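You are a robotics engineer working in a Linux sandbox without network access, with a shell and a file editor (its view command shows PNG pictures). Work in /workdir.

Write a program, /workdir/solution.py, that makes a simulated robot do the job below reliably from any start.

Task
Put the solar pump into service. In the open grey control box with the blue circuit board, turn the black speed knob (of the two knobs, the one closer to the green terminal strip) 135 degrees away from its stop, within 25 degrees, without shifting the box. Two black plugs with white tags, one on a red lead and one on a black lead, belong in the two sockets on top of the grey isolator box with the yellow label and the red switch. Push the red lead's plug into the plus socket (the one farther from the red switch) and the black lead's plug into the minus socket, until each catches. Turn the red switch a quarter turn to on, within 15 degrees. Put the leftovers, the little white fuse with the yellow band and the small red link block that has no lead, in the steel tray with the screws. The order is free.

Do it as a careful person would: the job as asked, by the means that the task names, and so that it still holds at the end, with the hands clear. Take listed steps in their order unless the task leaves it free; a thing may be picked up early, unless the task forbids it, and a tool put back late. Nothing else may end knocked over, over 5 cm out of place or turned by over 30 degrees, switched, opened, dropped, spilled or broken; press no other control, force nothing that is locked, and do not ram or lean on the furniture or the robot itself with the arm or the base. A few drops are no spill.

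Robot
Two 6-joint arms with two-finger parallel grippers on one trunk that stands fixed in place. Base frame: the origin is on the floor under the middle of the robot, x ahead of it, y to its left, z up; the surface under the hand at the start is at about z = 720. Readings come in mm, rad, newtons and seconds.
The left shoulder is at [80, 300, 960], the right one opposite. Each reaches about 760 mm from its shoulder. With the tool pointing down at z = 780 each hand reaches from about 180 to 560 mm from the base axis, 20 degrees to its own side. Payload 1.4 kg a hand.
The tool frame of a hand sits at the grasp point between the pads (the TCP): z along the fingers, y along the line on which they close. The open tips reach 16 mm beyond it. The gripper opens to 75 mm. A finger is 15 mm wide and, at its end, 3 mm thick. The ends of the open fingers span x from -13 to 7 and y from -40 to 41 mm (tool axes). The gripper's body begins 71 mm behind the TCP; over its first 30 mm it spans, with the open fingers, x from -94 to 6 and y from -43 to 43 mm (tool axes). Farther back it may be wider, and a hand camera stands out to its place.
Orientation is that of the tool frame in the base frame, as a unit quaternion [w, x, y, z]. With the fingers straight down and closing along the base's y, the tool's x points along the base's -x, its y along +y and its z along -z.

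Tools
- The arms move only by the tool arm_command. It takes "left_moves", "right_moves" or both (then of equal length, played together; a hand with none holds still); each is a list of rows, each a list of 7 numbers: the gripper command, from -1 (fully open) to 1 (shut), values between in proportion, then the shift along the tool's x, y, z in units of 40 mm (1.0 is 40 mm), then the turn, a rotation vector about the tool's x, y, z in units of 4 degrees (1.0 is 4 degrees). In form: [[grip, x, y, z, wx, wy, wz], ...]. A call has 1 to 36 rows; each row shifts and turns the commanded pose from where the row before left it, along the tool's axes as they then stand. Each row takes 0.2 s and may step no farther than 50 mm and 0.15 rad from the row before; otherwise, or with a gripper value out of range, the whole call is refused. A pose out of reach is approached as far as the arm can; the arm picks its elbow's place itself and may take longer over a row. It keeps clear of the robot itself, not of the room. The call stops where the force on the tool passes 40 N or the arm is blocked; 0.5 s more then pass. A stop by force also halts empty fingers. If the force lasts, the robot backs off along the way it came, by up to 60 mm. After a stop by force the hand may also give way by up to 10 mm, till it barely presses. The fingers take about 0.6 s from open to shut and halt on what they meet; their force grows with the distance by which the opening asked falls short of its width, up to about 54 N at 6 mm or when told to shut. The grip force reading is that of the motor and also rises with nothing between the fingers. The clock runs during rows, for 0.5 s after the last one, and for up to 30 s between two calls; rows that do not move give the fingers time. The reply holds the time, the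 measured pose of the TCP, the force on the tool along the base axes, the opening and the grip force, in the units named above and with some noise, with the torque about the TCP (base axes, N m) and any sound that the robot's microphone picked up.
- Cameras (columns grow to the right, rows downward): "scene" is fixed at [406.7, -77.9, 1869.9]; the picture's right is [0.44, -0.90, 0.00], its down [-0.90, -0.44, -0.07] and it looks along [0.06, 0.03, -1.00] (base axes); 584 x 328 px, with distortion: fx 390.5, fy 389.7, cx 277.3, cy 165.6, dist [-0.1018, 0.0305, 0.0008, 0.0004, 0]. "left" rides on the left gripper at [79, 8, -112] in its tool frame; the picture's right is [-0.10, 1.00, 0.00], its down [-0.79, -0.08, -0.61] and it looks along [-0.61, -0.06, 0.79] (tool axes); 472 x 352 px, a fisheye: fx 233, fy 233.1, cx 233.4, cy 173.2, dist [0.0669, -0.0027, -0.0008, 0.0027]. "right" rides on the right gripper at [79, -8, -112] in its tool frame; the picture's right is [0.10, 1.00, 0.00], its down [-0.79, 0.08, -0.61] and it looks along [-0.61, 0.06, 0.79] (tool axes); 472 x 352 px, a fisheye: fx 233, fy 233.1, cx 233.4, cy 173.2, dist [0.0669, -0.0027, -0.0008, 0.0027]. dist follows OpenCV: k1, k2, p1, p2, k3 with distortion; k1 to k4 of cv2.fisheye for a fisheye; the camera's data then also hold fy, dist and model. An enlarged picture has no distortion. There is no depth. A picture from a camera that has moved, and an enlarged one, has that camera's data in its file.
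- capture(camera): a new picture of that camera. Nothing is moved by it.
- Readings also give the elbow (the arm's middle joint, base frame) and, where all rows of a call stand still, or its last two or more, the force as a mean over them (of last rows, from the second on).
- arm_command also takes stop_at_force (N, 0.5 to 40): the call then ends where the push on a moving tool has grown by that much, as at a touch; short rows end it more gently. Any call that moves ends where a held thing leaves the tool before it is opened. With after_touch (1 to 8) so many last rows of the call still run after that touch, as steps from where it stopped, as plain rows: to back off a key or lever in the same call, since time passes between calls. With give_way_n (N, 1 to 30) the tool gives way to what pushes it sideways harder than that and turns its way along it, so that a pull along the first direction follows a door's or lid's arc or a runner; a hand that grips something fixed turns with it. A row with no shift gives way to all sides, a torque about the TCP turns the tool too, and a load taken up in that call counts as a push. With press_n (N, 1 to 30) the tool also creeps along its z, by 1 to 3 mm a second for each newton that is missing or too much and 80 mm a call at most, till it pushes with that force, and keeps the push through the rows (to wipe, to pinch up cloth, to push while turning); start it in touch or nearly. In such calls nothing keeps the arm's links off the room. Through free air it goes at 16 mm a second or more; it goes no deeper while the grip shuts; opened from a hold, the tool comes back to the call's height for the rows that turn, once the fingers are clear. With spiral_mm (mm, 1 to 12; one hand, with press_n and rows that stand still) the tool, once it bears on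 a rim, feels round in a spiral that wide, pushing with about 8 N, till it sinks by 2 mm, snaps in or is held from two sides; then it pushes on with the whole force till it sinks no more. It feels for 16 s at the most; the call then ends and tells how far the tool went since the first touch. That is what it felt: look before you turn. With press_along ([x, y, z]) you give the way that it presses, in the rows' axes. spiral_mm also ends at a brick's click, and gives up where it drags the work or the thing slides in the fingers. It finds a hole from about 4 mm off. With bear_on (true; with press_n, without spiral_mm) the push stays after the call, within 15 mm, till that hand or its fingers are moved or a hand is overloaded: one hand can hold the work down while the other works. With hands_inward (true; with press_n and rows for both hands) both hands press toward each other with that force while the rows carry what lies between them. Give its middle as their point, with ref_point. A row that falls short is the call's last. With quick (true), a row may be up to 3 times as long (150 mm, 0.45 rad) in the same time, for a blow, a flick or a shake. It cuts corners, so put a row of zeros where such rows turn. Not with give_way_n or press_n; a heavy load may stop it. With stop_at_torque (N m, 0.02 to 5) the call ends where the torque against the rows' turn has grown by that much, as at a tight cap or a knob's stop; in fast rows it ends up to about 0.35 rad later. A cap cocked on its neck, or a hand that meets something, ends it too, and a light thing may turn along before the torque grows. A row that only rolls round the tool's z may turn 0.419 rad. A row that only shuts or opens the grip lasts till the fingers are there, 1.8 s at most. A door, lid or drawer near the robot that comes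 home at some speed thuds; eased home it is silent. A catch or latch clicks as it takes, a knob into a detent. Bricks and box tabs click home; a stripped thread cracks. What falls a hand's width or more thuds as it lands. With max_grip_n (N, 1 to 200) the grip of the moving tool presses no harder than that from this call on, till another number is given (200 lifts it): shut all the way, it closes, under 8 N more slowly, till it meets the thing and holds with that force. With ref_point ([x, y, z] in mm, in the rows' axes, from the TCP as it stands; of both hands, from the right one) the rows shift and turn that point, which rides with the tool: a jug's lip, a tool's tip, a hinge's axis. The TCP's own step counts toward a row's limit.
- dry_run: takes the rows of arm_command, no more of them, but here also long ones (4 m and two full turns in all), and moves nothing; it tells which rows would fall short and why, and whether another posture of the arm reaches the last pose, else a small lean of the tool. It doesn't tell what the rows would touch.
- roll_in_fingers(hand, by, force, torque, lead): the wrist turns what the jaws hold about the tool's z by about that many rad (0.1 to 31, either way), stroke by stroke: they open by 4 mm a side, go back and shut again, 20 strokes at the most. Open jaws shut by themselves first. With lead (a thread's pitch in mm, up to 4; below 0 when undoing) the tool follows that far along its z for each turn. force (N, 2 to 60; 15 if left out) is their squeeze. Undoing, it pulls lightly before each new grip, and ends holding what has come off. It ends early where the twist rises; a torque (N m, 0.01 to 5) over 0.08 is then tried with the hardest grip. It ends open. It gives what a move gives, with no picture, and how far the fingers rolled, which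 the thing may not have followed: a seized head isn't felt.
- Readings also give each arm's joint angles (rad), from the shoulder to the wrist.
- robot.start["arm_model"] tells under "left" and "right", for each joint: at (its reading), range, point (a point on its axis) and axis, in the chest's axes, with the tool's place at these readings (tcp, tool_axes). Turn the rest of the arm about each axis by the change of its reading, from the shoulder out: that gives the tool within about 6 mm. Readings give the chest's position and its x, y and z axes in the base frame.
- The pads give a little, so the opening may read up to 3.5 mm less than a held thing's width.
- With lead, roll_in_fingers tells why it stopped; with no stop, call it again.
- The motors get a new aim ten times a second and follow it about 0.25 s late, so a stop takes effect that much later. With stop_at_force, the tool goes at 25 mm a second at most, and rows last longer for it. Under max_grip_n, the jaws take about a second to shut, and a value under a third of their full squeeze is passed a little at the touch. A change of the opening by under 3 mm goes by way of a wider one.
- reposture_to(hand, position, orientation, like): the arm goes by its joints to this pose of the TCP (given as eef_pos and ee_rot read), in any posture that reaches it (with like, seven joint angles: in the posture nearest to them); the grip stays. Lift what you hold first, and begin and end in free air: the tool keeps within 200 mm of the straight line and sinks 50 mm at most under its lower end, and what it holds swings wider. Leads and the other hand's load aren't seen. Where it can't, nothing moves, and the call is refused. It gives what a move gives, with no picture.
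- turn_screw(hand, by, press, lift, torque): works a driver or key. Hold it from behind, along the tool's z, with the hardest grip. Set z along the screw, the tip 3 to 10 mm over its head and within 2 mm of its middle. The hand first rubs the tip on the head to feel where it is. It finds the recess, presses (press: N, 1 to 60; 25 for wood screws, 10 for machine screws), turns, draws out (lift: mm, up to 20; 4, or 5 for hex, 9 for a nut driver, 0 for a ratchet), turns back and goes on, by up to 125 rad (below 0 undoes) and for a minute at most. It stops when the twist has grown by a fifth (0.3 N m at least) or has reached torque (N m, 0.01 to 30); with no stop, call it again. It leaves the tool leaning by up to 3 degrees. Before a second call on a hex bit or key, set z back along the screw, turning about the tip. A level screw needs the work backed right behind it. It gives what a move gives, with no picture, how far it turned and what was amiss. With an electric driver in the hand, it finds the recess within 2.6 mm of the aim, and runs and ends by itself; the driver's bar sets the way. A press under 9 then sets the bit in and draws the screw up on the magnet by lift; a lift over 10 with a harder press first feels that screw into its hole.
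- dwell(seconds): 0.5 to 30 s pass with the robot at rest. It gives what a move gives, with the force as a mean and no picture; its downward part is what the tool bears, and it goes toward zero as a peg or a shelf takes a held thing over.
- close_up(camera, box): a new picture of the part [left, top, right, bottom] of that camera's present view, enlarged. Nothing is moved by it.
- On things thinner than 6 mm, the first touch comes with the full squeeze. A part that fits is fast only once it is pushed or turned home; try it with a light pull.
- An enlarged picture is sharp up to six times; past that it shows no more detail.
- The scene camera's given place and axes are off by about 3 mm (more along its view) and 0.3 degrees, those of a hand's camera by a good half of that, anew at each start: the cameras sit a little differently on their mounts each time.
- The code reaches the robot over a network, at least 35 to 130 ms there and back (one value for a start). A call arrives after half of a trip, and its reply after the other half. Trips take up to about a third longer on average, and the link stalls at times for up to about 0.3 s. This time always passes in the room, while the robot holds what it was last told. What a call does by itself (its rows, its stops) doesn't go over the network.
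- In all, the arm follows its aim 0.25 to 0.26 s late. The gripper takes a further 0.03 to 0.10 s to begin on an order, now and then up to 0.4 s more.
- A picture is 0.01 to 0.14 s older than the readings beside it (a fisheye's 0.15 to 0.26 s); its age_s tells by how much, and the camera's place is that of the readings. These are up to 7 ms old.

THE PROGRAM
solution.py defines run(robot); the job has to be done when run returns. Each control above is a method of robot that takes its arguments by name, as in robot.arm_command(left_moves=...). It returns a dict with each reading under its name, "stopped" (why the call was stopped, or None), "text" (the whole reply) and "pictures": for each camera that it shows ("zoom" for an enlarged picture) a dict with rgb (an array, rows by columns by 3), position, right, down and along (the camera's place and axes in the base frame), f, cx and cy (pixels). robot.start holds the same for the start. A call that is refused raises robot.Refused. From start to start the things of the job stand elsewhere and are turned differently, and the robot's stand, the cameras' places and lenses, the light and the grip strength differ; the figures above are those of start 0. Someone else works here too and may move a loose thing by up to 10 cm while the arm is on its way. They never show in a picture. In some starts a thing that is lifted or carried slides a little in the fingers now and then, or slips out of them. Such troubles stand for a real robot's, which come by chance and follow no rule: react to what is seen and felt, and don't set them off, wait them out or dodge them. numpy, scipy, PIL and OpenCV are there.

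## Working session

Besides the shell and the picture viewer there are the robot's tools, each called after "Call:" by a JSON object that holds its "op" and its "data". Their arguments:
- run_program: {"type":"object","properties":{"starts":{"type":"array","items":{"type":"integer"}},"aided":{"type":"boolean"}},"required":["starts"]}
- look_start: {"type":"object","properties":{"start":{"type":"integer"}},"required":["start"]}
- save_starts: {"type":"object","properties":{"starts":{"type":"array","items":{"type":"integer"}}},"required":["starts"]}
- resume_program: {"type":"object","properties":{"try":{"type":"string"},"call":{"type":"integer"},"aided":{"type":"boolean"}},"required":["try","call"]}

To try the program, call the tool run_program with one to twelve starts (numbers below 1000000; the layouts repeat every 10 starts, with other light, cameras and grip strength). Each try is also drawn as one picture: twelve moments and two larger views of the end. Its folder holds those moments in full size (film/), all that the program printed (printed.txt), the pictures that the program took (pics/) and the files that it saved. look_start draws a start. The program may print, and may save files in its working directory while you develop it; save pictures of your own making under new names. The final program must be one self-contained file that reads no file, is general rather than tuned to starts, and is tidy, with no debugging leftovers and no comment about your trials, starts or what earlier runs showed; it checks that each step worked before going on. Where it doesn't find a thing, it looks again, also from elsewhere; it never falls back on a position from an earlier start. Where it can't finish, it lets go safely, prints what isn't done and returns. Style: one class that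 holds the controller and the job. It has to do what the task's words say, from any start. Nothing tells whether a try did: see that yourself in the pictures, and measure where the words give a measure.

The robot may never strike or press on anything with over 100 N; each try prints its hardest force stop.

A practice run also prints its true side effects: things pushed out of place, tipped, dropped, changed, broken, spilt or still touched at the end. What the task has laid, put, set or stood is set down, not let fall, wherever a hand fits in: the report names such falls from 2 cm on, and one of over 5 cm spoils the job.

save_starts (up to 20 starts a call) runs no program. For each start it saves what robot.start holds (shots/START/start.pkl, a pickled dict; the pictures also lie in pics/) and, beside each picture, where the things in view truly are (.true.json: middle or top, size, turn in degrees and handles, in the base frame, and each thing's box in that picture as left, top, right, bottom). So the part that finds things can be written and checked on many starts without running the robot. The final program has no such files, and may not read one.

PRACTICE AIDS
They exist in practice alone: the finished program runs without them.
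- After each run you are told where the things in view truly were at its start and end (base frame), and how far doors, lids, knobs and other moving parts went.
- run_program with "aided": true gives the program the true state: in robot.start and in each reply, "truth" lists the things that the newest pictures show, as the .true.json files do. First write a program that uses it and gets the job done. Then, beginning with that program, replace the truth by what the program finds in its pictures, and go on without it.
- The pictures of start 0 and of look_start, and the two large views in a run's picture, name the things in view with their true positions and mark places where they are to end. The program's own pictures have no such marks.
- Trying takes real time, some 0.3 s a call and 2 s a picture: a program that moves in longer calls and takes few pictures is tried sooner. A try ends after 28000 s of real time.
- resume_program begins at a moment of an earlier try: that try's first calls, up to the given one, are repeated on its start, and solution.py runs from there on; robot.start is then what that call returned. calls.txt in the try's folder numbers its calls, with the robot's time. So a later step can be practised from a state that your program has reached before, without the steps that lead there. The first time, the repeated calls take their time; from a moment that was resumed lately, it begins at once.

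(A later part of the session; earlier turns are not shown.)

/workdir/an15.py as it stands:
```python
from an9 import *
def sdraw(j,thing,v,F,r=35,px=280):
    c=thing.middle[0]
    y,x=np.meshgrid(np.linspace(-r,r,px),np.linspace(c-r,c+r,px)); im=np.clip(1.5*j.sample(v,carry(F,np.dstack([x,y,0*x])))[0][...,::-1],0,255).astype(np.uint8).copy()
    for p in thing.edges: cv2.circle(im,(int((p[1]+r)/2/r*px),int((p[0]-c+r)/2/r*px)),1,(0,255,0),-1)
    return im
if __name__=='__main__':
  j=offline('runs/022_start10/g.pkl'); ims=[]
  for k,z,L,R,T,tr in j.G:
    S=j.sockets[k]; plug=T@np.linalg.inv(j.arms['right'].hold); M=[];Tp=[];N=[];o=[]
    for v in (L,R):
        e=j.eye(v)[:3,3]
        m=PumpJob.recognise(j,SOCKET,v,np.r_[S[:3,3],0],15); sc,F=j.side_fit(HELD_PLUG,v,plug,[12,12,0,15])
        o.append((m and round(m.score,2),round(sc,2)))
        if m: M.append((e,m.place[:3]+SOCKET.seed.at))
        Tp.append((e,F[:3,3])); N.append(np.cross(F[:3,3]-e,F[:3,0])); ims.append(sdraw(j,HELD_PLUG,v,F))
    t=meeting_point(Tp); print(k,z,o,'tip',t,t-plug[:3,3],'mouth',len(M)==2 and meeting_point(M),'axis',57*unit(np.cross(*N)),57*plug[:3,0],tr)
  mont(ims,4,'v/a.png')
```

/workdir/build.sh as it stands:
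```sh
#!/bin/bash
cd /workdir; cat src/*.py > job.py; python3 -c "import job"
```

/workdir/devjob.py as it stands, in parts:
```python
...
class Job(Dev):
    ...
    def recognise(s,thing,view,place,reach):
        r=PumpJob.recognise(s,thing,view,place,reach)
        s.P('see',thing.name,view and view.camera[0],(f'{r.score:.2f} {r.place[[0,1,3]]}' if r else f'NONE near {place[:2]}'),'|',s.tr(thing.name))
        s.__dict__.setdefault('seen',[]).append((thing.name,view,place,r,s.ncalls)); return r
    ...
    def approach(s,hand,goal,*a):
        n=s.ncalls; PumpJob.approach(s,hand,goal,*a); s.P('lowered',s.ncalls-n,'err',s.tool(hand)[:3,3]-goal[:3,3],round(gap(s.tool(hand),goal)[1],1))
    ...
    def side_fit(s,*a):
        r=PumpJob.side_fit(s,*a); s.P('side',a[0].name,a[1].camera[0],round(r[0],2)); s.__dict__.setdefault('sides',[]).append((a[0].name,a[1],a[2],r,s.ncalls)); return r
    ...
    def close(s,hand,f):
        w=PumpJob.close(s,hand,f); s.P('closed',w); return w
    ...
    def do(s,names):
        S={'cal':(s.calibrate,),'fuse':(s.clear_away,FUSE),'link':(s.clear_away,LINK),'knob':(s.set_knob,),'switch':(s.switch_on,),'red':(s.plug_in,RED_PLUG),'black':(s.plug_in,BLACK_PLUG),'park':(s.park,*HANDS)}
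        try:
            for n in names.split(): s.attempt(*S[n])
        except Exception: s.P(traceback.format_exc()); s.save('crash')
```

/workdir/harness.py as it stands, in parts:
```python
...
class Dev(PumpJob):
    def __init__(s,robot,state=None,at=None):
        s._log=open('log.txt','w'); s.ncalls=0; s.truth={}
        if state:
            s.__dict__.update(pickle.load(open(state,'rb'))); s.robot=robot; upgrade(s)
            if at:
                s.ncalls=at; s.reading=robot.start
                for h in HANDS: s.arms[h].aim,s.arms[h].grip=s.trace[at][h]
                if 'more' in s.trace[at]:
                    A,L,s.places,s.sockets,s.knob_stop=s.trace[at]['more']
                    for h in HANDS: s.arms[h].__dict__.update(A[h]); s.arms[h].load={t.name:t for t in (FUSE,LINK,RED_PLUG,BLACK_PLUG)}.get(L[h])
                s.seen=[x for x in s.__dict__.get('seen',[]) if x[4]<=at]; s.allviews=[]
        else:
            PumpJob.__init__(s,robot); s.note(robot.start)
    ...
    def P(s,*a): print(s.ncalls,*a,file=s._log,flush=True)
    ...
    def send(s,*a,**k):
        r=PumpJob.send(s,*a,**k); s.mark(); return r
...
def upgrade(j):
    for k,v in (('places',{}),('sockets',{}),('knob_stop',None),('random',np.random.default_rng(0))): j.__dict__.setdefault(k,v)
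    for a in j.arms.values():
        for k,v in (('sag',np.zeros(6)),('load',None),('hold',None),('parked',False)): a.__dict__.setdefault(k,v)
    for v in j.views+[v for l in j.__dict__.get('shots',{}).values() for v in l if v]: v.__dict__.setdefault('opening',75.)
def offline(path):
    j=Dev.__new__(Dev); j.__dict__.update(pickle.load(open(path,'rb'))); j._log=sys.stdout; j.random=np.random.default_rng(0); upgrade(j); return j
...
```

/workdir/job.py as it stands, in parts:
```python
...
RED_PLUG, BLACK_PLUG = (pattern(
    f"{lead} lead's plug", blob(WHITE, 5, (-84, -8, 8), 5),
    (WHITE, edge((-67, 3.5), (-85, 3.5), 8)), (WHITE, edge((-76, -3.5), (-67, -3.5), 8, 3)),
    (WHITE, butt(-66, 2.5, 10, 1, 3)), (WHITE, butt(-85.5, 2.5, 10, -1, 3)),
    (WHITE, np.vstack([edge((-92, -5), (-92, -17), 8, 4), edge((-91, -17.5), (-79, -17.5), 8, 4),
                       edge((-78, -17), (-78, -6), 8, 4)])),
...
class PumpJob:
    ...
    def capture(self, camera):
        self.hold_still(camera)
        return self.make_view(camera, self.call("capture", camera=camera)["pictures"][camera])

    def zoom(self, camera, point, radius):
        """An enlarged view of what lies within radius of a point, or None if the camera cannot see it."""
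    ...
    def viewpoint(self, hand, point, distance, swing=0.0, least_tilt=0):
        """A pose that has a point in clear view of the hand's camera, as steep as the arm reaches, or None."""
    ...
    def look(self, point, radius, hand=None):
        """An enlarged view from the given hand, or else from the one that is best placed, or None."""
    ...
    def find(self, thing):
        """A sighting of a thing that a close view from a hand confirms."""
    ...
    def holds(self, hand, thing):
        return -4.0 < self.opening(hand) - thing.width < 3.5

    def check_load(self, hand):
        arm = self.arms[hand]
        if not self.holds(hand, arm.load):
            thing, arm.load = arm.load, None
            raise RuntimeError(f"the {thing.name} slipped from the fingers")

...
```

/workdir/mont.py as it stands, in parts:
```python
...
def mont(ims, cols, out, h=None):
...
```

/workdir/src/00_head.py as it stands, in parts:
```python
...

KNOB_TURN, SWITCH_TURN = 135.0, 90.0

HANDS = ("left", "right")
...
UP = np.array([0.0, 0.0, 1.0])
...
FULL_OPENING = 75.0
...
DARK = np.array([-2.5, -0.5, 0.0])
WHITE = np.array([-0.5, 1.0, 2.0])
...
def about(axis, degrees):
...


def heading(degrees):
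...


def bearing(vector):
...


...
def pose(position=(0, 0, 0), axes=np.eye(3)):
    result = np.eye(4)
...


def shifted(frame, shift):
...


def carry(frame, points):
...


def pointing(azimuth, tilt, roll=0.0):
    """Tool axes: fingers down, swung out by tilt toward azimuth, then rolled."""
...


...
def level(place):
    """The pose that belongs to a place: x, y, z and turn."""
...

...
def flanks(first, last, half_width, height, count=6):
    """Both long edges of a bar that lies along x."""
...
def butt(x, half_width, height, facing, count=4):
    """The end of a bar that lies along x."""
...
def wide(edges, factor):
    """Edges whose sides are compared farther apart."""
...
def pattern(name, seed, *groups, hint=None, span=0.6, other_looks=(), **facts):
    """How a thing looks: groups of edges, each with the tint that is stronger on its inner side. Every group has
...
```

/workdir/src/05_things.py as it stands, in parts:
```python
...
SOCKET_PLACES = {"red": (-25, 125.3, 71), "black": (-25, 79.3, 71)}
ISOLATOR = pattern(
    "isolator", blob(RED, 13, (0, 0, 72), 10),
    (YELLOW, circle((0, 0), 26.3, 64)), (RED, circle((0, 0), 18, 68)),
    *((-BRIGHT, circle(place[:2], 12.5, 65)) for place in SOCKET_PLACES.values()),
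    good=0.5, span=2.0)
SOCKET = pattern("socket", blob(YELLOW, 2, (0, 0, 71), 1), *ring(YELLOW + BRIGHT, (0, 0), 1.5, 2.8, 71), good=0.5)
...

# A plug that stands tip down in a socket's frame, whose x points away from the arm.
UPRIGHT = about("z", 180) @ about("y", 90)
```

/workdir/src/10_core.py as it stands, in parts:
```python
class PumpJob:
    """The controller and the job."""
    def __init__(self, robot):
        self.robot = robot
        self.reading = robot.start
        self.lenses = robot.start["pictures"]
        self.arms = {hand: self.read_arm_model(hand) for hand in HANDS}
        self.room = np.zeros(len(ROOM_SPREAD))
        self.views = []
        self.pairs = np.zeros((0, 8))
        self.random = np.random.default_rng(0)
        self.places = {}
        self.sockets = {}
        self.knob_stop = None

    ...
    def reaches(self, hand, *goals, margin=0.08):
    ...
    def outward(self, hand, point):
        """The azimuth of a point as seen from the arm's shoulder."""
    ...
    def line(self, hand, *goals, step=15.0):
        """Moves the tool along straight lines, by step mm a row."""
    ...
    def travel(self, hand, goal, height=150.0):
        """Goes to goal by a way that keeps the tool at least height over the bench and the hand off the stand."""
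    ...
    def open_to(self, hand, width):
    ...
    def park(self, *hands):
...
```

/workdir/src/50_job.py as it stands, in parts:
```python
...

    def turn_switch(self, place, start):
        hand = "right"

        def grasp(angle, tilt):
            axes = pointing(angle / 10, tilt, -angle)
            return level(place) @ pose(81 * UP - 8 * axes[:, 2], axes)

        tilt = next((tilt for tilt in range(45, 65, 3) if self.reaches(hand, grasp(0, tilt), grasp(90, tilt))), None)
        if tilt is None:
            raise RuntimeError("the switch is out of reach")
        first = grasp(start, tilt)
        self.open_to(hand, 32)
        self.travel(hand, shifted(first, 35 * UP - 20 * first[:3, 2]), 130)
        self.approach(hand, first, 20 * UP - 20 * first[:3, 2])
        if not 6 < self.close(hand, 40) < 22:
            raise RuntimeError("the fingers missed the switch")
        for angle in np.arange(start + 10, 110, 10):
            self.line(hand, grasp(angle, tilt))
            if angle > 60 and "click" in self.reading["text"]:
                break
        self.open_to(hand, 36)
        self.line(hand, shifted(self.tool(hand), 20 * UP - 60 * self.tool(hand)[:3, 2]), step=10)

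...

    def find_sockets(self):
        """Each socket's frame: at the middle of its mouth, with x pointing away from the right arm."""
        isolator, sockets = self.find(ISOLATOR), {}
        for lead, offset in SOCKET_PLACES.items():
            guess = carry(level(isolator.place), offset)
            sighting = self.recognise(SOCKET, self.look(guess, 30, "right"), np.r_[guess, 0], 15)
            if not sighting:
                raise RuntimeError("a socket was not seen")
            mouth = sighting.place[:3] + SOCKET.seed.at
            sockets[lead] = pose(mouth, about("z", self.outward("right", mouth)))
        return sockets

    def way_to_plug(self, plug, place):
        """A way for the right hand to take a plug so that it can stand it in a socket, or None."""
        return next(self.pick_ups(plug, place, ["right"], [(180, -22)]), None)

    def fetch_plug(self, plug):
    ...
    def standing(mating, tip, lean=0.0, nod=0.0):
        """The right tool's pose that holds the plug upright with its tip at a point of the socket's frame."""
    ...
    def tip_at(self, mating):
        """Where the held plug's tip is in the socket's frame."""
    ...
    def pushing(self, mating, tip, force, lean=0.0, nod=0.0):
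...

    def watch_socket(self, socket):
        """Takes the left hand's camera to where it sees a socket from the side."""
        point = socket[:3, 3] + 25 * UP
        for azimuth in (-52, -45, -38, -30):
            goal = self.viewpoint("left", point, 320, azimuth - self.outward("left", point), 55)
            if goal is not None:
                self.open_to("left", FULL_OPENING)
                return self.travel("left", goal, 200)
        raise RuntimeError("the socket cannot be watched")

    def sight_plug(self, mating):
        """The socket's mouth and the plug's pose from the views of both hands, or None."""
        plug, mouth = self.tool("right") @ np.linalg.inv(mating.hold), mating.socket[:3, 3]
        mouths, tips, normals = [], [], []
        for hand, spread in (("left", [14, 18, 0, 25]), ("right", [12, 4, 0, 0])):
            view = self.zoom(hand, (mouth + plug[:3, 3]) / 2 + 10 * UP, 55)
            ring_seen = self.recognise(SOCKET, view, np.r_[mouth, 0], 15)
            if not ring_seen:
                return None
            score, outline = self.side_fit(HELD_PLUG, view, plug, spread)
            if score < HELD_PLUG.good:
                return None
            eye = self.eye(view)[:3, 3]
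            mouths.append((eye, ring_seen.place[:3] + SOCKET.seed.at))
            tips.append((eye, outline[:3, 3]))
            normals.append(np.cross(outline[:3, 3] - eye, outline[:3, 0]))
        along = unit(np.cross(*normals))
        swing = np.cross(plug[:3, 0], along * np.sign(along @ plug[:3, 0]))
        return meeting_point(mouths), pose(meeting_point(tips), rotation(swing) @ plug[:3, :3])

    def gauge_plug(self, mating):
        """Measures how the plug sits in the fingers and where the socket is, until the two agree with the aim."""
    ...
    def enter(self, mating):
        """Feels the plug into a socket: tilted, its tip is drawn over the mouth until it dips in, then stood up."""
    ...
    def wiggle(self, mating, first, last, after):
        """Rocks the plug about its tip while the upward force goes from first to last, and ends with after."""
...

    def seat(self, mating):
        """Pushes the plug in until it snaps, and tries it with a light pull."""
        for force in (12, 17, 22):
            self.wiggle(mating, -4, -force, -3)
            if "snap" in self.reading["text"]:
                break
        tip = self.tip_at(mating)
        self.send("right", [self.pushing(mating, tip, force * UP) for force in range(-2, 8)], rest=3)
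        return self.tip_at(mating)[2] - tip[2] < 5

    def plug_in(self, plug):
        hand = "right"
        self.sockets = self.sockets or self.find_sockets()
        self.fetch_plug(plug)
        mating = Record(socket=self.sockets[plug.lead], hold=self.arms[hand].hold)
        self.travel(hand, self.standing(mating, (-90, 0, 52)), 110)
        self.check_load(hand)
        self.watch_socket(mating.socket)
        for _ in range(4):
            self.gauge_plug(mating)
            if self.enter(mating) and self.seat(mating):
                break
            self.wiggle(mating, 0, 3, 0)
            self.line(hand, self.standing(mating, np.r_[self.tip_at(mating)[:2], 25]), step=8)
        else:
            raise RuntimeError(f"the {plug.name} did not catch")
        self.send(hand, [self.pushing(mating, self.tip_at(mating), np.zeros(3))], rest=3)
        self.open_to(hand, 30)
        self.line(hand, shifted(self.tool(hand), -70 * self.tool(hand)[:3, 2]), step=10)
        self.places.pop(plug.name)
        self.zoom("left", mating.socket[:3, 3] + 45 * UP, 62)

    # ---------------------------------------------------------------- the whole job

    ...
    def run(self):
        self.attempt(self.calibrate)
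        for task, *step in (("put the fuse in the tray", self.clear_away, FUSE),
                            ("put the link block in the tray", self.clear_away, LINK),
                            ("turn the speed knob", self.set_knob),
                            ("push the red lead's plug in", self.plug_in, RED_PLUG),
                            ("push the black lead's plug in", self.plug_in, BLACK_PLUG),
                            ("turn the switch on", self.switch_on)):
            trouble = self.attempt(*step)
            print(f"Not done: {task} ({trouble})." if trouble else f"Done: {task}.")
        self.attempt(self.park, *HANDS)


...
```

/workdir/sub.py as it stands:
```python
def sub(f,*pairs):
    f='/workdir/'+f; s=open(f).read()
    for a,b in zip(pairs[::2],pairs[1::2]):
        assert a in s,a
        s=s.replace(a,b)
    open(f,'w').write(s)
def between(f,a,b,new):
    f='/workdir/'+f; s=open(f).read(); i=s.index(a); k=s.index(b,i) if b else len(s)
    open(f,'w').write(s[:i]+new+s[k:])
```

```bash
cd /workdir; python3 - <<'E'
from sub import *
between('src/50_job.py','    def turn_switch(','        if tilt is None:\n            raise RuntimeError("the switch is out','''    def turn_switch(self, place, start):
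        """Turns the switch partly by swinging the hand, which keeps the gripper's body off the plugs."""
        hand = "right"

        def grasp(angle, tilt):
            swing = min(0.7 * angle, 45.0)
            axes = pointing(swing, tilt, -bearing(heading(angle - swing) * [np.cos(np.radians(tilt)), 1, 0]))
            return level(place) @ pose(81 * UP - 8 * axes[:, 2], axes)

        tilt = next((tilt for tilt in range(50, 65, 3) if self.reaches(hand, grasp(0, tilt), grasp(90, tilt))), None)
''')
sub('src/05_things.py','\n# A plug that stands','''STANDING_PLUG = pattern(
    "standing plug", None,
    (DARK, wide(flanks(-56, -16, 8.4, 0, 10), 2)), (DARK, wide(flanks(-65, -63, 5.5, 0, 2), 3)),
    (WHITE, wide(butt(-66, 2, 3, 1), 2)),
    good=0.5)

# A plug that stands''')
sub('src/10_core.py','self.sockets = {}','self.matings = {}')
between('src/50_job.py','    def find_sockets(','    def way_to_plug','''    def find_sockets(self):
        """For each lead its socket's frame: at the middle of the mouth, with x pointing away from the right arm."""
        isolator, matings = self.find(ISOLATOR), {}
        for lead, offset in SOCKET_PLACES.items():
            guess = carry(level(isolator.place), offset)
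            sighting = self.recognise(SOCKET, self.look(guess, 30, "right"), np.r_[guess, 0], 15)
            mouth = sighting.place[:3] + SOCKET.seed.at if sighting else guess
            matings[lead] = Record(socket=pose(mouth, about("z", self.outward("right", mouth))), hold=None)
        return matings

''')
between('src/50_job.py','    def watch_socket(','    def sight_plug','''    def watch_socket(self, socket, azimuth=-52):
        """Takes the left hand's camera to where it sees a socket from the side."""
        point = socket[:3, 3] + 25 * UP
        for turn in range(0, 30, 7):
            goal = self.viewpoint("left", point, 320, azimuth + turn - self.outward("left", point), 55)
            if goal is not None:
                self.open_to("left", FULL_OPENING)
                return self.travel("left", goal, 200)
        raise RuntimeError("the socket cannot be watched")

    def plug_depth(self, socket):
        """How deep a plug stands in a socket, or None if the socket is empty."""
        for azimuth in (-52, -40, -60):
            self.watch_socket(socket, azimuth)
            view = self.zoom("left", socket[:3, 3] + 40 * UP, 62)
            if self.recognise(SOCKET, view, np.r_[socket[:3, 3], 0], 15):
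                return None
            score, outline = self.side_fit(STANDING_PLUG, view, socket @ pose(-6 * UP, UPRIGHT), [10, 8, 0, 15])
            if score > STANDING_PLUG.good:
                return socket[2, 3] - outline[2, 3]
            self.park("right")
        raise RuntimeError("the socket was not seen")

''')
between('src/50_job.py','    def plug_in(','    # ---------------------------------------------------------------- the whole job','''    def release_plug(self, mating):
        self.send("right", [self.pushing(mating, self.tip_at(mating), np.zeros(3))], rest=3)
        self.open_to("right", 30)
        self.line("right", shifted(self.tool("right"), -70 * self.tool("right")[:3, 2]), step=10)

    def insert(self, plug, mating):
        hand = "right"
        self.fetch_plug(plug)
        mating.hold = self.arms[hand].hold
        self.travel(hand, self.standing(mating, (-90, 0, 52)), 110)
        self.places[plug.name] = np.r_[mating.socket[:3, 3] - [90, 0, 0], 0]
        self.check_load(hand)
        self.watch_socket(mating.socket)
        for _ in range(4):
            self.gauge_plug(mating)
            if self.enter(mating) and self.seat(mating):
                del self.places[plug.name]
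                return self.release_plug(mating)
            self.wiggle(mating, 0, 3, 0)
            self.line(hand, self.standing(mating, np.r_[self.tip_at(mating)[:2], 25]), step=8)
        raise RuntimeError(f"the {plug.name} did not catch")

    def press_home(self, plug, mating, depth):
        """Takes hold of a plug that stands loose in its socket and seats it."""
        hand, tool = "right", self.standing(mating, -depth * UP)
        self.open_to(hand, 34)
        self.travel(hand, shifted(tool, -70 * tool[:3, 2]), 110)
        self.approach(hand, tool, -40 * tool[:3, 2])
        self.close(hand, plug.squeeze)
        if self.holds(hand, plug):
            self.seat(mating)
        self.release_plug(mating)

    def plug_in(self, plug):
        self.matings = self.matings or self.find_sockets()
        mating = self.matings[plug.lead]
        for _ in range(3):
            depth = self.plug_depth(mating.socket) if mating.hold is not None else None
            if depth is None:
                self.insert(plug, mating)
            elif depth < SEATED_DEPTH:
                self.press_home(plug, mating, depth)
            else:
                return
        raise RuntimeError(f"the {plug.name} did not stay in its socket")

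''')
sub('src/50_job.py','for force in (12, 17, 22):','for force in (14, 20, 24, 28):')
sub('src/00_head.py','KNOB_TURN, SWITCH_TURN = 135.0, 90.0','KNOB_TURN, SWITCH_TURN = 135.0, 90.0\nSEATED_DEPTH = 6.0')
sub('harness.py','s.sockets','s.matings',"('sockets',{})","('matings',{})")
sub('devjob.py','''    def seat(s''','''    def plug_depth(s,m):
        r=PumpJob.plug_depth(s,m); s.P('depth',r and round(r,1)); return r
    def seat(s''')
E
./build.sh; python3 - <<'E'
from an15 import *
j=offline('runs/025_start10/c335.pkl'); ims=[]
for c,m in ((230,(642.3,-150.8,791.6)),(307,(642.5,-197.3,791.5)),(307,(642.3,-150.8,791.6)),(283,(642.3,-150.8,791.6)),(283,(642.5,-197.3,791.5))):
    v=[v for v in j.allviews if v.call==c][0]; S=pose(m,about('z',12))
    sc,F=j.side_fit(STANDING_PLUG,v,S@pose(-6*UP,UPRIGHT),[10,8,0,15]); r=j.recognise(SOCKET,v,np.r_[m,0],15)
    print(c,round(sc,2),F[:3,3]-m,57*F[:3,0],r and r.score); ims.append(sdraw(j,STANDING_PLUG,v,F,45))
mont(ims,5,'v/a.png')
E
```

```text
230 0.94 [ 1.4  1.  -9. ] [  1.9   1.3 -57. ] None
307 0.86 [ 2.   1.4 -8.2] [  0.6   0.4 -57. ] None
307 0.92 [-0.2 -0.2 -8.1] [ -1.3  -1.1 -57. ] None
283 0.68 [-0.1 -0.1 -8.5] [  1.3   1.2 -57. ] None
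283 0.24 [  3.4   2.4 -17.3] [  9.7   6.9 -55.7] 0.9351611744098882
```

View /workdir/v/a.png

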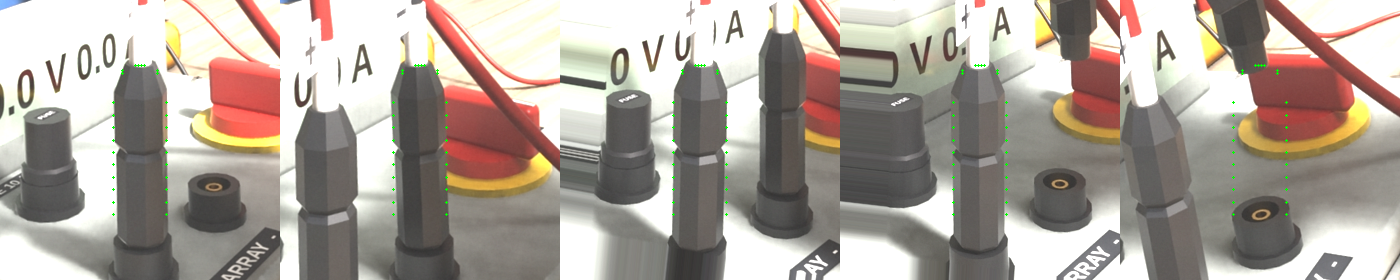

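```bash
cd /workdir; python3 - <<'E'
from sub import *
sub('src/50_job.py','''                            ("turn the switch on", self.switch_on)):''','''                            ("turn the switch on", self.switch_on),
                            ("check the red lead's plug", self.plug_in, RED_PLUG),
                            ("check the black lead's plug", self.plug_in, BLACK_PLUG)):''')
E
./build.sh; cat > solution.py <<'E'
import sys; sys.path.insert(0,'/workdir')
from devjob import *
def run(robot):
    j=Job(robot); j.tries=2
    j.do('cal fuse link knob red black switch red black park'); j.capture('scene')
E
cat > lg.sh <<'E'
#!/bin/bash
# brief log of the last N runs
for r in $(ls -d /workdir/runs/* | tail -${1:-1}); do echo "## $(basename $r)"; grep -E "TROUBLE|==|NONE|>>|Traceback|Error|seat|depth|pointer|switch [0-9-]" $r/log.txt | grep -v "see socket l NONE" | sed -E "s/ lead's plug//; s/>> arm_command //; s/RuntimeError//" | cut -c1-${2:-110} | tr '\n' ';'; echo; done
E
chmod +x lg.sh
```

```text
(no output)
```

Call:
{"op": "run_program", "data": {"starts": [11,12,13,14], "aided": true}}

```text
start 11: the program ran to its end; ended at 896 s after 422 calls; force stops 0; side effects: none; picture: runs/026_start11/film.png
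truly, at the start (base frame, mm): plus array plug middle [469.0, -21.0, 729.0], turned 0.0 degrees; array isolator box middle [730.0, -230.0, 780.0], turned -90.0 degrees; minus array plug middle [501.0, 220.0, 729.0], turned 171.0 degrees; isolator switch middle [715.0, -278.0, 794.0], turned to 0.0 degrees (shut 0.0, open 90.0); yellow-banded suspect fuse middle [410.0, -25.0, 725.0], turned -167.0 degrees; screw tray middle [222.0, -135.0, 728.0], turned -124.0 degrees; tank sensor link middle [264.0, -30.0, 727.0], turned -90.0 degrees; knurled cover screw middle [229.0, -144.0, 728.0], turned -76.0 degrees; knurled cover screw middle [209.0, -131.0, 728.0], turned -76.0 degrees; knurled cover screw middle [248.0, -157.0, 728.0], turned -76.0 degrees; knurled cover screw middle [190.0, -118.0, 728.0], turned -76.0 degrees; sensor gland nut middle [539.0, 276.0, 767.0], turned to 0.0 degrees (shut 0.0, open 180.0); pump gland nut middle [542.0, 307.0, 767.0], turned to 0.0 degrees (shut 0.0, open 180.0); solar gland nut middle [552.0, 342.0, 767.0], turned to 0.0 degrees (shut 0.0, open 180.0); battery gland nut middle [559.0, 366.0, 767.0], turned to 0.0 degrees (shut 0.0, open 180.0); P+ fork lug middle [525.0, -155.0, 724.0], turned 114.0 degrees
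truly, at the end (base frame, mm): plus array plug middle [688.0, -148.0, 830.0], turned 107.0 degrees; array isolator box middle [730.0, -230.0, 780.0], turned -90.0 degrees; minus array plug middle [688.0, -194.0, 829.0], turned 103.0 degrees; isolator switch middle [716.0, -279.0, 794.0], turned to 90.0 degrees (shut 0.0, open 90.0); yellow-banded suspect fuse middle [257.0, -127.0, 729.0], turned -37.0 degrees; screw tray middle [222.0, -134.0, 728.0], turned -124.0 degrees; tank sensor link middle [221.0, -102.0, 731.0], turned -126.0 degrees; knurled cover screw middle [248.0, -156.0, 728.0], turned -76.0 degrees; knurled cover screw middle [229.0, -143.0, 728.0], turned -76.0 degrees; knurled cover screw middle [210.0, -130.0, 728.0], turned -76.0 degrees; knurled cover screw middle [191.0, -117.0, 728.0], turned -76.0 degrees
truly, parts that move: isolator switch turns from 0 (shut) to 90 (open) degrees: 0 at the start, 0 to 90 on the way, 90 at the end; sensor gland nut turns from 0 (shut) to 180 (open) degrees: 0 at the start, 0 to 0 on the way, 0 at the end; pump gland nut turns from 0 (shut) to 180 (open) degrees: 0 at the start, 0 to 0 on the way, 0 at the end; solar gland nut turns from 0 (shut) to 180 (open) degrees: 0 at the start, 0 to 0 on the way, 0 at the end; battery gland nut turns from 0 (shut) to 180 (open) degrees: 0 at the start, 0 to 0 on the way, 0 at the end; speed knob turns from 0 (shut) to 270 (open) degrees: 0 at the start, 0 to 131.1 on the way, 131.1 at the end; mode switch turns from -25 (shut) to 25 (open) degrees: 0 at the start, 0 to 0 on the way, 0 at the end; TANK terminal screw turns from 0 (shut) to 360 (open) degrees: 0 at the start, 0 to 0 on the way, 0 at the end

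start 12: the program ran to its end; ended at 946 s after 464 calls; force stops 0; side effects: none; picture: runs/026_start12/film.png
truly, at the start (base frame, mm): plus array plug middle [419.0, 29.0, 729.0], turned 0.0 degrees; array isolator box middle [680.0, -180.0, 780.0], turned -90.0 degrees; minus array plug middle [451.0, 270.0, 729.0], turned 171.0 degrees; isolator switch middle [665.0, -228.0, 794.0], turned to 0.0 degrees (shut 0.0, open 90.0); yellow-banded suspect fuse middle [259.0, 70.0, 725.0], turned -1.0 degrees; screw tray middle [287.0, -137.0, 728.0], turned 147.0 degrees; tank sensor link middle [214.0, 20.0, 727.0], turned -90.0 degrees; red array lead middle [440.0, -243.0, 723.0]; terminal screwdriver middle [547.0, -137.0, 732.0], turned 2.0 degrees; knurled cover screw middle [266.0, -163.0, 728.0], turned -165.0 degrees; knurled cover screw middle [278.0, -144.0, 728.0], turned -165.0 degrees; knurled cover screw middle [291.0, -124.0, 728.0], turned -165.0 degrees; P+ fork lug middle [475.0, -105.0, 724.0], turned 114.0 degrees; knurled cover screw middle [304.0, -105.0, 728.0], turned -165.0 degrees; black test probe middle [642.0, -399.0, 726.0], turned -90.0 degrees; black test lead middle [655.0, -346.0, 727.0]
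truly, at the end (base frame, mm): plus array plug middle [637.0, -99.0, 829.0], turned 113.0 degrees; array isolator box middle [680.0, -180.0, 780.0], turned -90.0 degrees; minus array plug middle [634.0, -147.0, 830.0], turned 146.0 degrees; isolator switch middle [666.0, -229.0, 794.0], turned to 89.4 degrees (shut 0.0, open 90.0); yellow-banded suspect fuse middle [299.0, -174.0, 729.0], turned 55.0 degrees; screw tray middle [291.0, -138.0, 728.0], turned 145.0 degrees; tank sensor link middle [325.0, -132.0, 731.0], turned -28.0 degrees; sealed battery No. 1 middle [480.0, -650.0, 770.0], turned -86.0 degrees; P- fork lug middle [413.0, 339.0, 723.0], turned -161.0 degrees; mode switch middle [504.0, 435.0, 778.0], turned to 0.0 degrees (shut -25.0, open 25.0); solar gland nut middle [501.0, 392.0, 767.0], turned to 0.0 degrees (shut 0.0, open 180.0); battery gland nut middle [509.0, 416.0, 767.0], turned to 0.0 degrees (shut 0.0, open 180.0); pump gland nut middle [492.0, 358.0, 767.0], turned to 0.0 degrees (shut 0.0, open 180.0); sensor gland nut middle [489.0, 326.0, 767.0], turned to 0.0 degrees (shut 0.0, open 180.0); knurled cover screw middle [270.0, -162.0, 728.0], turned -141.0 degrees
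truly, parts that move: isolator switch turns from 0 (shut) to 90 (open) degrees: 0 at the start, 0 to 89.4 on the way, 89.4 at the end; solar gland nut turns from 0 (shut) to 180 (open) degrees: 0 at the start, 0 to 0 on the way, 0 at the end; battery gland nut turns from 0 (shut) to 180 (open) degrees: 0 at the start, 0 to 0 on the way, 0 at the end; pump gland nut turns from 0 (shut) to 180 (open) degrees: 0 at the start, 0 to 0 on the way, 0 at the end; sensor gland nut turns from 0 (shut) to 180 (open) degrees: 0 at the start, 0 to 0 on the way, 0 at the end; speed knob turns from 0 (shut) to 270 (open) degrees: 0 at the start, 0 to 129.8 on the way, 129.8 at the end; mode switch turns from -25 (shut) to 25 (open) degrees: 0 at the start, 0 to 0 on the way, 0 at the end; TANK terminal screw turns from 0 (shut) to 360 (open) degrees: 0 at the start, 0 to 0 on the way, 0 at the end

start 13: the program ran to its end; ended at 1064 s after 561 calls; force stops 2, the hardest at 40 N; side effects: none; picture: runs/026_start13/film.png
truly, at the start (base frame, mm): speed knob middle [592.0, 289.0, 773.0], turned to 0.0 degrees (shut 0.0, open 270.0); plus array plug middle [419.0, 29.0, 729.0], turned 0.0 degrees; array isolator box middle [680.0, -180.0, 780.0], turned -90.0 degrees; minus array plug middle [451.0, 270.0, 729.0], turned 171.0 degrees; isolator switch middle [665.0, -228.0, 794.0], turned to 0.0 degrees (shut 0.0, open 90.0); yellow-banded suspect fuse middle [270.0, 142.0, 725.0], turned -86.0 degrees; screw tray middle [306.0, -44.0, 728.0], turned -173.0 degrees; tank sensor link middle [214.0, 20.0, 727.0], turned -90.0 degrees; red array lead middle [440.0, -243.0, 723.0]; terminal screwdriver middle [547.0, -137.0, 732.0], turned 2.0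 degrees; P+ fork lug middle [475.0, -105.0, 724.0], turned 114.0 degrees; knurled cover screw middle [307.0, -78.0, 728.0], turned -124.0 degrees; black test probe middle [642.0, -399.0, 726.0], turned -90.0 degrees; black test lead middle [655.0, -346.0, 727.0]; knurled cover screw middle [304.0, -55.0, 728.0], turned -124.0 degrees; red test probe middle [642.0, -442.0, 726.0], turned -90.0 degrees
truly, at the end (base frame, mm): plus array plug middle [640.0, -100.0, 830.0], turned 111.0 degrees; array isolator box middle [680.0, -180.0, 780.0], turned -90.0 degrees; minus array plug middle [646.0, -144.0, 830.0], turned 115.0 degrees; isolator switch middle [665.0, -229.0, 794.0], turned to 50.4 degrees (shut 0.0, open 90.0); yellow-banded suspect fuse middle [330.0, -16.0, 729.0], turned -84.0 degrees; screw tray middle [307.0, -42.0, 728.0], turned -174.0 degrees; tank sensor link middle [333.0, -58.0, 731.0], turned 7.0 degrees; sealed battery No. 1 middle [480.0, -650.0, 770.0], turned -86.0 degrees; mode switch middle [505.0, 436.0, 778.0], turned to 0.0 degrees (shut -25.0, open 25.0); solar gland nut middle [502.0, 392.0, 767.0], turned to 0.0 degrees (shut 0.0, open 180.0); battery gland nut middle [509.0, 416.0, 767.0], turned to 0.0 degrees (shut 0.0, open 180.0); pump gland nut middle [492.0, 358.0, 767.0], turned to 0.0 degrees (shut 0.0, open 180.0); sensor gland nut middle [489.0, 327.0, 767.0], turned to 0.0 degrees (shut 0.0, open 180.0)
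truly, parts that move: speed knob turns from 0 (shut) to 270 (open) degrees: 0 at the start, 0 to 154.3 on the way, 154.3 at the end; isolator switch turns from 0 (shut) to 90 (open) degrees: 0 at the start, 0 to 70.7 on the way, 50.4 at the end; solar gland nut turns from 0 (shut) to 180 (open) degrees: 0 at the start, 0 to 0 on the way, 0 at the end; battery gland nut turns from 0 (shut) to 180 (open) degrees: 0 at the start, 0 to 0 on the way, 0 at the end; pump gland nut turns from 0 (shut) to 180 (open) degrees: 0 at the start, 0 to 0 on the way, 0 at the end; sensor gland nut turns from 0 (shut) to 180 (open) degrees: 0 at the start, 0 to 0 on the way, 0 at the end; mode switch turns from -25 (shut) to 25 (open) degrees: 0 at the start, 0 to 0 on the way, 0 at the end; COM2 terminal screw turns from 0 (shut) to 360 (open) degrees: 0 at the start, 0 to 0 on the way, 0 at the end

start 14: the program ran to its end; ended at 788 s after 380 calls; force stops 0; side effects: none; picture: runs/026_start14/film.png
truly, at the start (base frame, mm): speed knob middle [642.0, 239.0, 773.0], turned to 0.0 degrees (shut 0.0, open 270.0); plus array plug middle [469.0, -21.0, 729.0], turned 0.0 degrees; array isolator box middle [730.0, -230.0, 780.0], turned -90.0 degrees; minus array plug middle [501.0, 220.0, 729.0], turned 171.0 degrees; isolator switch middle [715.0, -278.0, 794.0], turned to 0.0 degrees (shut 0.0, open 90.0); yellow-banded suspect fuse middle [222.0, 67.0, 725.0], turned 171.0 degrees; screw tray middle [277.0, -190.0, 728.0], turned -54.0 degrees; tank sensor link middle [264.0, -30.0, 727.0], turned -90.0 degrees; knurled cover screw middle [306.0, -174.0, 728.0], turned -6.0 degrees; knurled cover screw middle [287.0, -187.0, 728.0], turned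 -6.0 degrees; knurled cover screw middle [269.0, -200.0, 728.0], turned -6.0 degrees; knurled cover screw middle [250.0, -214.0, 728.0], turned -6.0 degrees; sensor gland nut middle [539.0, 276.0, 767.0], turned to 0.0 degrees (shut 0.0, open 180.0); pump gland nut middle [542.0, 307.0, 767.0], turned to 0.0 degrees (shut 0.0, open 180.0); solar gland nut middle [552.0, 342.0, 767.0], turned to 0.0 degrees (shut 0.0, open 180.0); battery gland nut middle [559.0, 366.0, 767.0], turned to 0.0 degrees (shut 0.0, open 180.0)
truly, at the end (base frame, mm): plus array plug middle [687.0, -149.0, 830.0], turned 109.0 degrees; array isolator box middle [730.0, -230.0, 780.0], turned -90.0 degrees; minus array plug middle [685.0, -195.0, 830.0], turned 105.0 degrees; isolator switch middle [716.0, -279.0, 794.0], turned to 89.2 degrees (shut 0.0, open 90.0); yellow-banded suspect fuse middle [276.0, -151.0, 729.0], turned -143.0 degrees; screw tray middle [277.0, -190.0, 728.0], turned -53.0 degrees; tank sensor link middle [249.0, -183.0, 731.0], turned -53.0 degrees; knurled cover screw middle [251.0, -214.0, 728.0], turned -5.0 degrees; knurled cover screw middle [268.0, -201.0, 728.0], turned 18.0 degrees; tank test switch middle [229.0, -194.0, 727.0], turned to -20.0 degrees (shut -20.0, open 20.0); knurled cover screw middle [288.0, -187.0, 728.0], turned -5.0 degrees; knurled cover screw middle [307.0, -173.0, 729.0], turned 35.0 degrees
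truly, parts that move: speed knob turns from 0 (shut) to 270 (open) degrees: 0 at the start, 0 to 140.4 on the way, 140.4 at the end; isolator switch turns from 0 (shut) to 90 (open) degrees: 0 at the start, 0 to 89.2 on the way, 89.2 at the end; sensor gland nut turns from 0 (shut) to 180 (open) degrees: 0 at the start, 0 to 0 on the way, 0 at the end; pump gland nut turns from 0 (shut) to 180 (open) degrees: 0 at the start, 0 to 0 on the way, 0 at the end; solar gland nut turns from 0 (shut) to 180 (open) degrees: 0 at the start, 0 to 0 on the way, 0 at the end; battery gland nut turns from 0 (shut) to 180 (open) degrees: 0 at the start, 0 to 0 on the way, 0 at the end; mode switch turns from -25 (shut) to 25 (open) degrees: 0 at the start, 0 to 0 on the way, 0 at the end; TANK terminal screw turns from 0 (shut) to 360 (open) degrees: 0 at the start, 0 to 0 on the way, 0 at the end
```

```bash
cd /workdir; ./lg.sh 4
```

```text
## 026_start11
79 == calibrate  ok 137s t=100;122 == clear_away fuse ok 145s t=206;165 == clear_away link block ok 85s t=279;170 pointer 162 c=[696, 301, 759] y=-102 t=0;200 pointer 42 c=[696, 301, 759] y=-102 t=0;218 pointer 28 c=[696, 301, 759] y=-102 t=0;218 == set_knob  ok 139s t=405;269   heard: snap;270   stops so far: 1 | stopped in row 13 (right hand): the arm was blocked; the commanded pose is now the mea;270 seat True [-7.9  2.7 -6.8];276 depth 8.0;276 == plug_in red ok 285s t=565;350   heard: snap;351   stops so far: 2 | stopped in row 13 (right hand): the arm was blocked; the commanded pose is now the mea;351 seat True [ 0.7 -1.3 -7. ];357 depth 7.0;357 == plug_in black ok 347s t=758;363 switch -4;381   heard: click;388 switch 90;388 == switch_on  ok 64s t=816;395 depth 5.7;405   stops so far: 3 | stopped in row 23 (right hand): the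 arm was blocked; the commanded pose is now the mea;406 seat True [-2.7  2.8 -5.3];412 depth 6.9;412 == plug_in red ok 118s t=879;415 depth 7.6;415 == plug_in black ok 4s t=881;418   right hand out of reach, approached as far as the arm can: row 16 (row 16: joint 4 at its end (1 is at t;418 TROUBLE park ('the right arm was held up');420   right hand out of reach, approached as far as the arm can: row 1 (row 1: joint 4 at its end (1 is at the;421 == park  ok 13s t=896;
## 026_start12
79 == calibrate  ok 135s t=96;121 == clear_away fuse ok 147s t=201;163 == clear_away link block ok 95s t=283;169 pointer 154 c=[646, 351, 759] y=-102 t=0;177   stopped in row 7 (left hand): the held thing left the tool; the commanded pose is now the measured one;196 pointer 62 c=[646, 351, 759] y=-102 t=0;218 pointer 26 c=[646, 351, 759] y=-102 t=0;218 == set_knob  ok 145s t=407;269   heard: snap;270   stops so far: 1 | stopped in row 13 (right hand): the arm was blocked; the commanded pose is now the mea;270 seat True [-2.8  0.9 -7.2];276 depth 11.6;276 == plug_in red ok 280s t=563;342 TROUBLE plug_in ('the plug sits badly in the fingers');361 depth None;418   heard: snap;419   stops so far: 2 | stopped in row 13 (right hand): the arm was blocked; the commanded pose is now the mea;419 seat True [-3.1  1.8 -6.9];425 depth 11.8;425 == plug_in black ok 625s t=878;431 switch -5;448   heard: click;455 switch 89;455 == switch_on  ok 63s t=929;458 depth 9.8;458 == plug_in red ok 8s t=935;461 depth 10.2;461 == plug_in black ok 4s t=938;463 == park  ok 9s t=946;
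## 026_start13
81 == calibrate  ok 133s t=97;126 == clear_away fuse ok 148s t=207;169 == clear_away link block ok 87s t=278;176 pointer 150 c=[646, 351, 759] y=-102 t=0;204 pointer 28 c=[646, 351, 759] y=-102 t=0;220 pointer 16 c=[646, 351, 759] y=-102 t=0;220 == set_knob  ok 141s t=394;236 see socket r NONE near [ 650.6 -143. ] | None;277   heard: snap;278 seat True [ 2.1  0.6 -5.8];284 depth 6.9;284 == plug_in red ok 262s t=553;356   heard: snap;357 seat True [ 5.2  1.  -5.2];363 depth 3.4;373   stops so far: 1 | stopped in row 24 (right hand): the arm was blocked; the commanded pose is now the mea;374 seat True [ 0.2  1.5 -1.6];381 depth 5.1;390   stops so far: 2, the hardest at 40 N | stopped in row 2 (right hand): the force on the tool passed its l;393 TROUBLE plug_in ("the black did not stay in its socket");400 depth 4.4;412   stops so far: 3, the hardest at 40 N | stopped in row 23 (right hand): the arm was blocked; the commande;413 seat True [ 0.   1.4 -3.1];419 depth 5.0;434 depth 4.4;447 TROUBLE plug_in ("the black did not stay in its socket");450 == plug_in black the black lead's plug did not stay in its socket 648s t=902;454   right hand out of reach, approached as far as the arm can: row 13 (row 13: the arm can't take that pose ;459 see isolator r NONE near [ 678.9 -221.2] | c=[665, -228, 794] n=0;471 switch -2;498 switch 51;501   stops so far: 4, the hardest at 40 N | stopped in row 3 (right hand): the arm was blocked; the commanded;502   stops so far: 5, the hardest at 40 N | stopped in row 7 (right hand): the arm was blocked (hand on somet;504   stops so far: 6, the hardest at 40 N | stopped in row 7 (right hand): the arm was blocked (hand on somet;506   stops so far: 7, the hardest at 40 N | stopped in row 6 (right hand): the force on the tool passed its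 l;507 TROUBLE switch_on ('the fingers missed the switch');514 switch 50;516 TROUBLE switch_on ('the right arm was held up');518 == switch_on  the right arm was held up 214s t=1008;522 depth 5.3;524 TROUBLE plug_in ('the right arm was held up');532 depth 4.9;534 TROUBLE plug_in ('the right arm was held up');538 == plug_in red the right arm was held up 31s t=1034;542 depth 4.1;544 TROUBLE plug_in ('the right arm was held up');552 depth 4.8;554 TROUBLE plug_in ('the right arm was held up');558 == plug_in black the right arm was held up 27s t=1055;560 == park  ok 10s t=1064;
## 026_start14
79 == calibrate  ok 124s t=96;122 == clear_away fuse ok 158s t=205;148 see tray l NONE near [ 273.4 -184. ] | c=[276, -188, 728] y=-53 t=0;170 == clear_away link block ok 104s t=290;176 pointer 158 c=[696, 301, 759] y=-102 t=0;206 pointer 24 c=[696, 301, 759] y=-102 t=0;206 == set_knob  ok 104s t=378;256   heard: snap;257   stops so far: 1 | stopped in row 13 (right hand): the arm was blocked; the commanded pose is now the mea;257 seat True [-5.8 -1.3 -6.3];263 depth 7.4;263 == plug_in red ok 272s t=531;334   heard: snap;335   stops so far: 2 | stopped in row 13 (right hand): the arm was blocked; the commanded pose is now the mea;335 seat True [-4.5 -1.5 -6.2];341 depth 6.3;341 == plug_in black ok 353s t=718;347 switch -3;363   heard: click;370 switch 88;370 == switch_on  ok 56s t=768;373 depth 7.7;373 == plug_in red ok 7s t=775;377 depth 8.3;377 == plug_in black ok 5s t=778;379 == park  ok 7s t=788;
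```

```bash
cd /workdir; grep -v "saved\|wiggle (-4\|side held\|closed" runs/026_start13/log.txt | sed -E "s/ lead's plug//; s/>> arm_command //; s/yellow.*//" | cut -c1-190 | awk '$1<=393 || ($1>=450 && $1<=518)'
```

```text
81 == calibrate  ok 133s t=97
84 see tray r 0.78 [308.8 -42.1  98.5] | c=[306, -44, 728] y=-173 t=0
90 see fuse l 0.93 [270.2 142.9 -88.2] | c=[270, 142, 725] y=-86 t=0
90 pick fuse left [0.0, 0.0, -1.0] 0
95 see fuse l 0.91 [271.  141.5  95.5] | c=[270, 142, 725] y=-86 t=0
101 lowered 5 err [-0.3 -1.2  2.6] 0.2
103 picked w 9.1
107 see tray l 0.75 [309.3 -45.2  98.2] | c=[306, -44, 728] y=-173 t=0
107 put left [333.1 -17.6 726.3 278.2]
115 lowered 6 err [-1.3 -0.3  0.2] 0.4
122 see tray r 0.76 [309.2 -42.1 -81.3] | c=[306, -44, 728] y=-172 t=0
126 see fuse r 0.93 [334.4 -14.5 -81.4] | c=[330, -17, 729] y=-82 t=9
126 == clear_away fuse ok 148s t=207
130 see tray r 0.76 [309.3 -42.3 -81.1] | c=[306, -44, 728] y=-172 t=0
134 see link block r 0.88 [215.7  19.9  -0.4] | c=[214, 20, 727] y=-90 t=90
134 pick link block right [-0.5, 0.0, -0.87] 0
139 see link block r 0.89 [216.6  22.1   0.4] | c=[214, 20, 727] y=-90 t=90
146 lowered 6 err [0.2 0.3 2.9] 0.3
148 picked w 14.9
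152 see tray r 0.76 [310.3 -41.9 -83. ] | c=[305, -42, 728] y=-174 t=0
152 put right [336.7 -55.8 726.3  97. ]
158 lowered 5 err [0.3 1.4 0.5] 0.7
165 see tray r 0.79 [311.5 -41.5  96.4] | c=[307, -42, 728] y=-174 t=0
169 see link block r 0.89 [334.9 -55.5  96.2] | c=[333, -58, 731] y=7 t=90
169 == clear_away link block ok 87s t=278
176 see knobs l 0.78 [595.3 291.5  -9.7] | c=[592, 289, 773] n=0
176 pointer 150 c=[646, 351, 759] y=-102 t=0
183 lowered 4 err [-0.8  0.7 -1.2] 0.5
204 see knobs l 0.77 [596.1 292.3  -9.7] | c=[592, 289, 773] n=139.7
204 pointer 28 c=[646, 351, 759] y=-102 t=0
211 lowered 4 err [-1.3  1.   2. ] 0.3
220 see knobs l 0.67 [596.9 292.1  -9.2] | c=[592, 289, 773] n=154.3
220 pointer 16 c=[646, 351, 759] y=-102 t=0
220 == set_knob  ok 141s t=394
227 see isolator r 0.66 [ 678.9 -221.2    2.4] | c=[665, -228, 794] n=0
230 see socket r 0.92 [649.1 -95.4 -63.3] | None
236 see socket r NONE near [ 650.6 -143. ] | None
240 see red r 0.81 [422.7  84.4  90.4] | c=[419, 29, 729] y=0 t=90
240 pick red right [0.37, -0.0, -0.93] 12
244 see red r 0.83 [418.7  75.9  90.6] | c=[419, 29, 729] y=0 t=90
251 lowered 6 err [-0.5  0.7 -0.3] 0.3
253 picked w 15.8
259 see socket l 0.86 [ 643.  -100.    98.4] | None
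261 see socket r 0.90 [ 639.7  -99.5 -132.4] | None
261 sight mouth [642.  -98.9 790.1] tip [634.5 -97.7 837.4] d [-11.1  -3.   -0.5] ax [-3.  -1.1]
264 see socket l 0.87 [ 643.2 -100.   137.6] | None
266 see socket r 0.89 [ 639.9 -101.7 -161.8] | None
266 sight mouth [ 643.4 -100.5  789.5] tip [640.1 -98.1 838.6] d [ 0.7  0.1 -0.2] ax [-1.4 -0.5]
275 wiggle (-6, -6, -3) [ 0.2  0.4 -4.1] w 15.8
277   heard: snap
278 seat True [ 2.1  0.6 -5.8]
284 see socket l NONE near [ 643.4 -100.5] | None
284 side standing plug l 0.93
284 depth 6.9
284 == plug_in red ok 262s t=553
289 see black l 0.76 [449.3 228.6 -98.3] | c=[451, 270, 729] y=171 t=90
290 pick black left [0.0, 0.0, -1.0] 0
294 see black l 0.56 [453.3 229.8 -94.4] | c=[451, 270, 729] y=171 t=90
299 lowered 4 err [-0.2 -0.4 10.2] 0.4
301 picked w 15.6
301 put left [374.  107.7 719.3 120. ]
309 lowered 5 err [ 0.2 -0.8 10. ] 0.2
316 see black l 0.80 [368.8 111.1 128.3] | c=[396, 75, 730] y=38 t=90
316 pick black right [0.37, -0.0, -0.93] 0
324 see black r 0.78 [372.3 112.  128.4] | c=[396, 75, 730] y=38 t=90
331 lowered 6 err [-1.2  0.7  1.3] 0.3
333 picked w 15.6
339 see socket l 0.90 [ 643.5 -145.6  146.2] | None
341 see socket r 0.86 [ 639.9 -145.5 -117.4] | None
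341 sight mouth [ 642.8 -144.8  789.9] tip [ 639.3 -144.1  841.2] d [-9.4 -2.8  0.8] ax [-0.6 -0.2]
344 see socket l 0.90 [ 643.5 -145.6 -165.9] | None
346 see socket r 0.84 [ 640.5 -147.2  -87.3] | None
346 sight mouth [ 643.8 -146.3  789.4] tip [ 643.3 -145.   840.8] d [ 1.6  0.4 -0.4] ax [6.4 2.1]
354 wiggle (-6, -6, -3) [ 1.8  0.2 -3.9] w 15.6
356   heard: snap
357 seat True [ 5.2  1.  -5.2]
363 see socket l NONE near [ 643.8 -146.3] | None
363 side standing plug l 0.89
363 depth 3.4
368 lowered 3 err [-0.6  0.3  1.4] 0.3
373   stops so far: 1 | stopped in row 24 (right hand): the arm was blocked; the commanded pose is now the measured one
374 seat True [ 0.2  1.5 -1.6]
381 see socket l NONE near [ 643.8 -146.3] | None
381 side standing plug l 0.89
381 depth 5.1
389 lowered 6 err [ -9.6  -1.6 -13.1] 3.6
390   stops so far: 2, the hardest at 40 N | stopped in row 2 (right hand): the force on the tool passed its limit at 40 N (the readings are from after the stop); the commanded pose is now t
393 TROUBLE plug_in RuntimeError("the black did not stay in its socket")
450 == plug_in black the black lead's plug did not stay in its socket 648s t=902
454   right hand out of reach, approached as far as the arm can: row 13 (row 13: the arm can't take that pose from this posture; short by 9.0 mm and 0.017 rad)
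459 see isolator r NONE near [ 678.9 -221.2] | c=[665, -228, 794] n=0
471 see isolator r 0.64 [ 674.5 -225.8    1.8] | c=[665, -228, 794] n=0
471 switch -2
479 lowered 6 err [4.2 2.3 9.5] 1.5
498 see isolator r 0.59 [ 677.1 -222.9    0.9] | c=[665, -229, 794] n=50.4
498 switch 51
501   stops so far: 4, the hardest at 40 N | stopped in row 3 (right hand): the arm was blocked; the commanded pose is now the measured one
502   stops so far: 5, the hardest at 40 N | stopped in row 7 (right hand): the arm was blocked (hand on something outside); the commanded pose is now the measured one
504   stops so far: 6, the hardest at 40 N | stopped in row 7 (right hand): the arm was blocked (hand on something outside); the commanded pose is now the measured one
506   stops so far: 7, the hardest at 40 N | stopped in row 6 (right hand): the force on the tool passed its limit at 40 N (the readings are from after the stop); the commanded pose is now t
506 lowered 6 err [-89.5 -11.7 -21.9] 22.7
507 TROUBLE switch_on RuntimeError('the fingers missed the switch')
514 see isolator r 0.55 [ 671.5 -223.4   -0.1] | c=[665, -229, 794] n=50.4
514 switch 50
516 TROUBLE switch_on RuntimeError('the right arm was held up')
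518 == switch_on  the right arm was held up 214s t=1008
```

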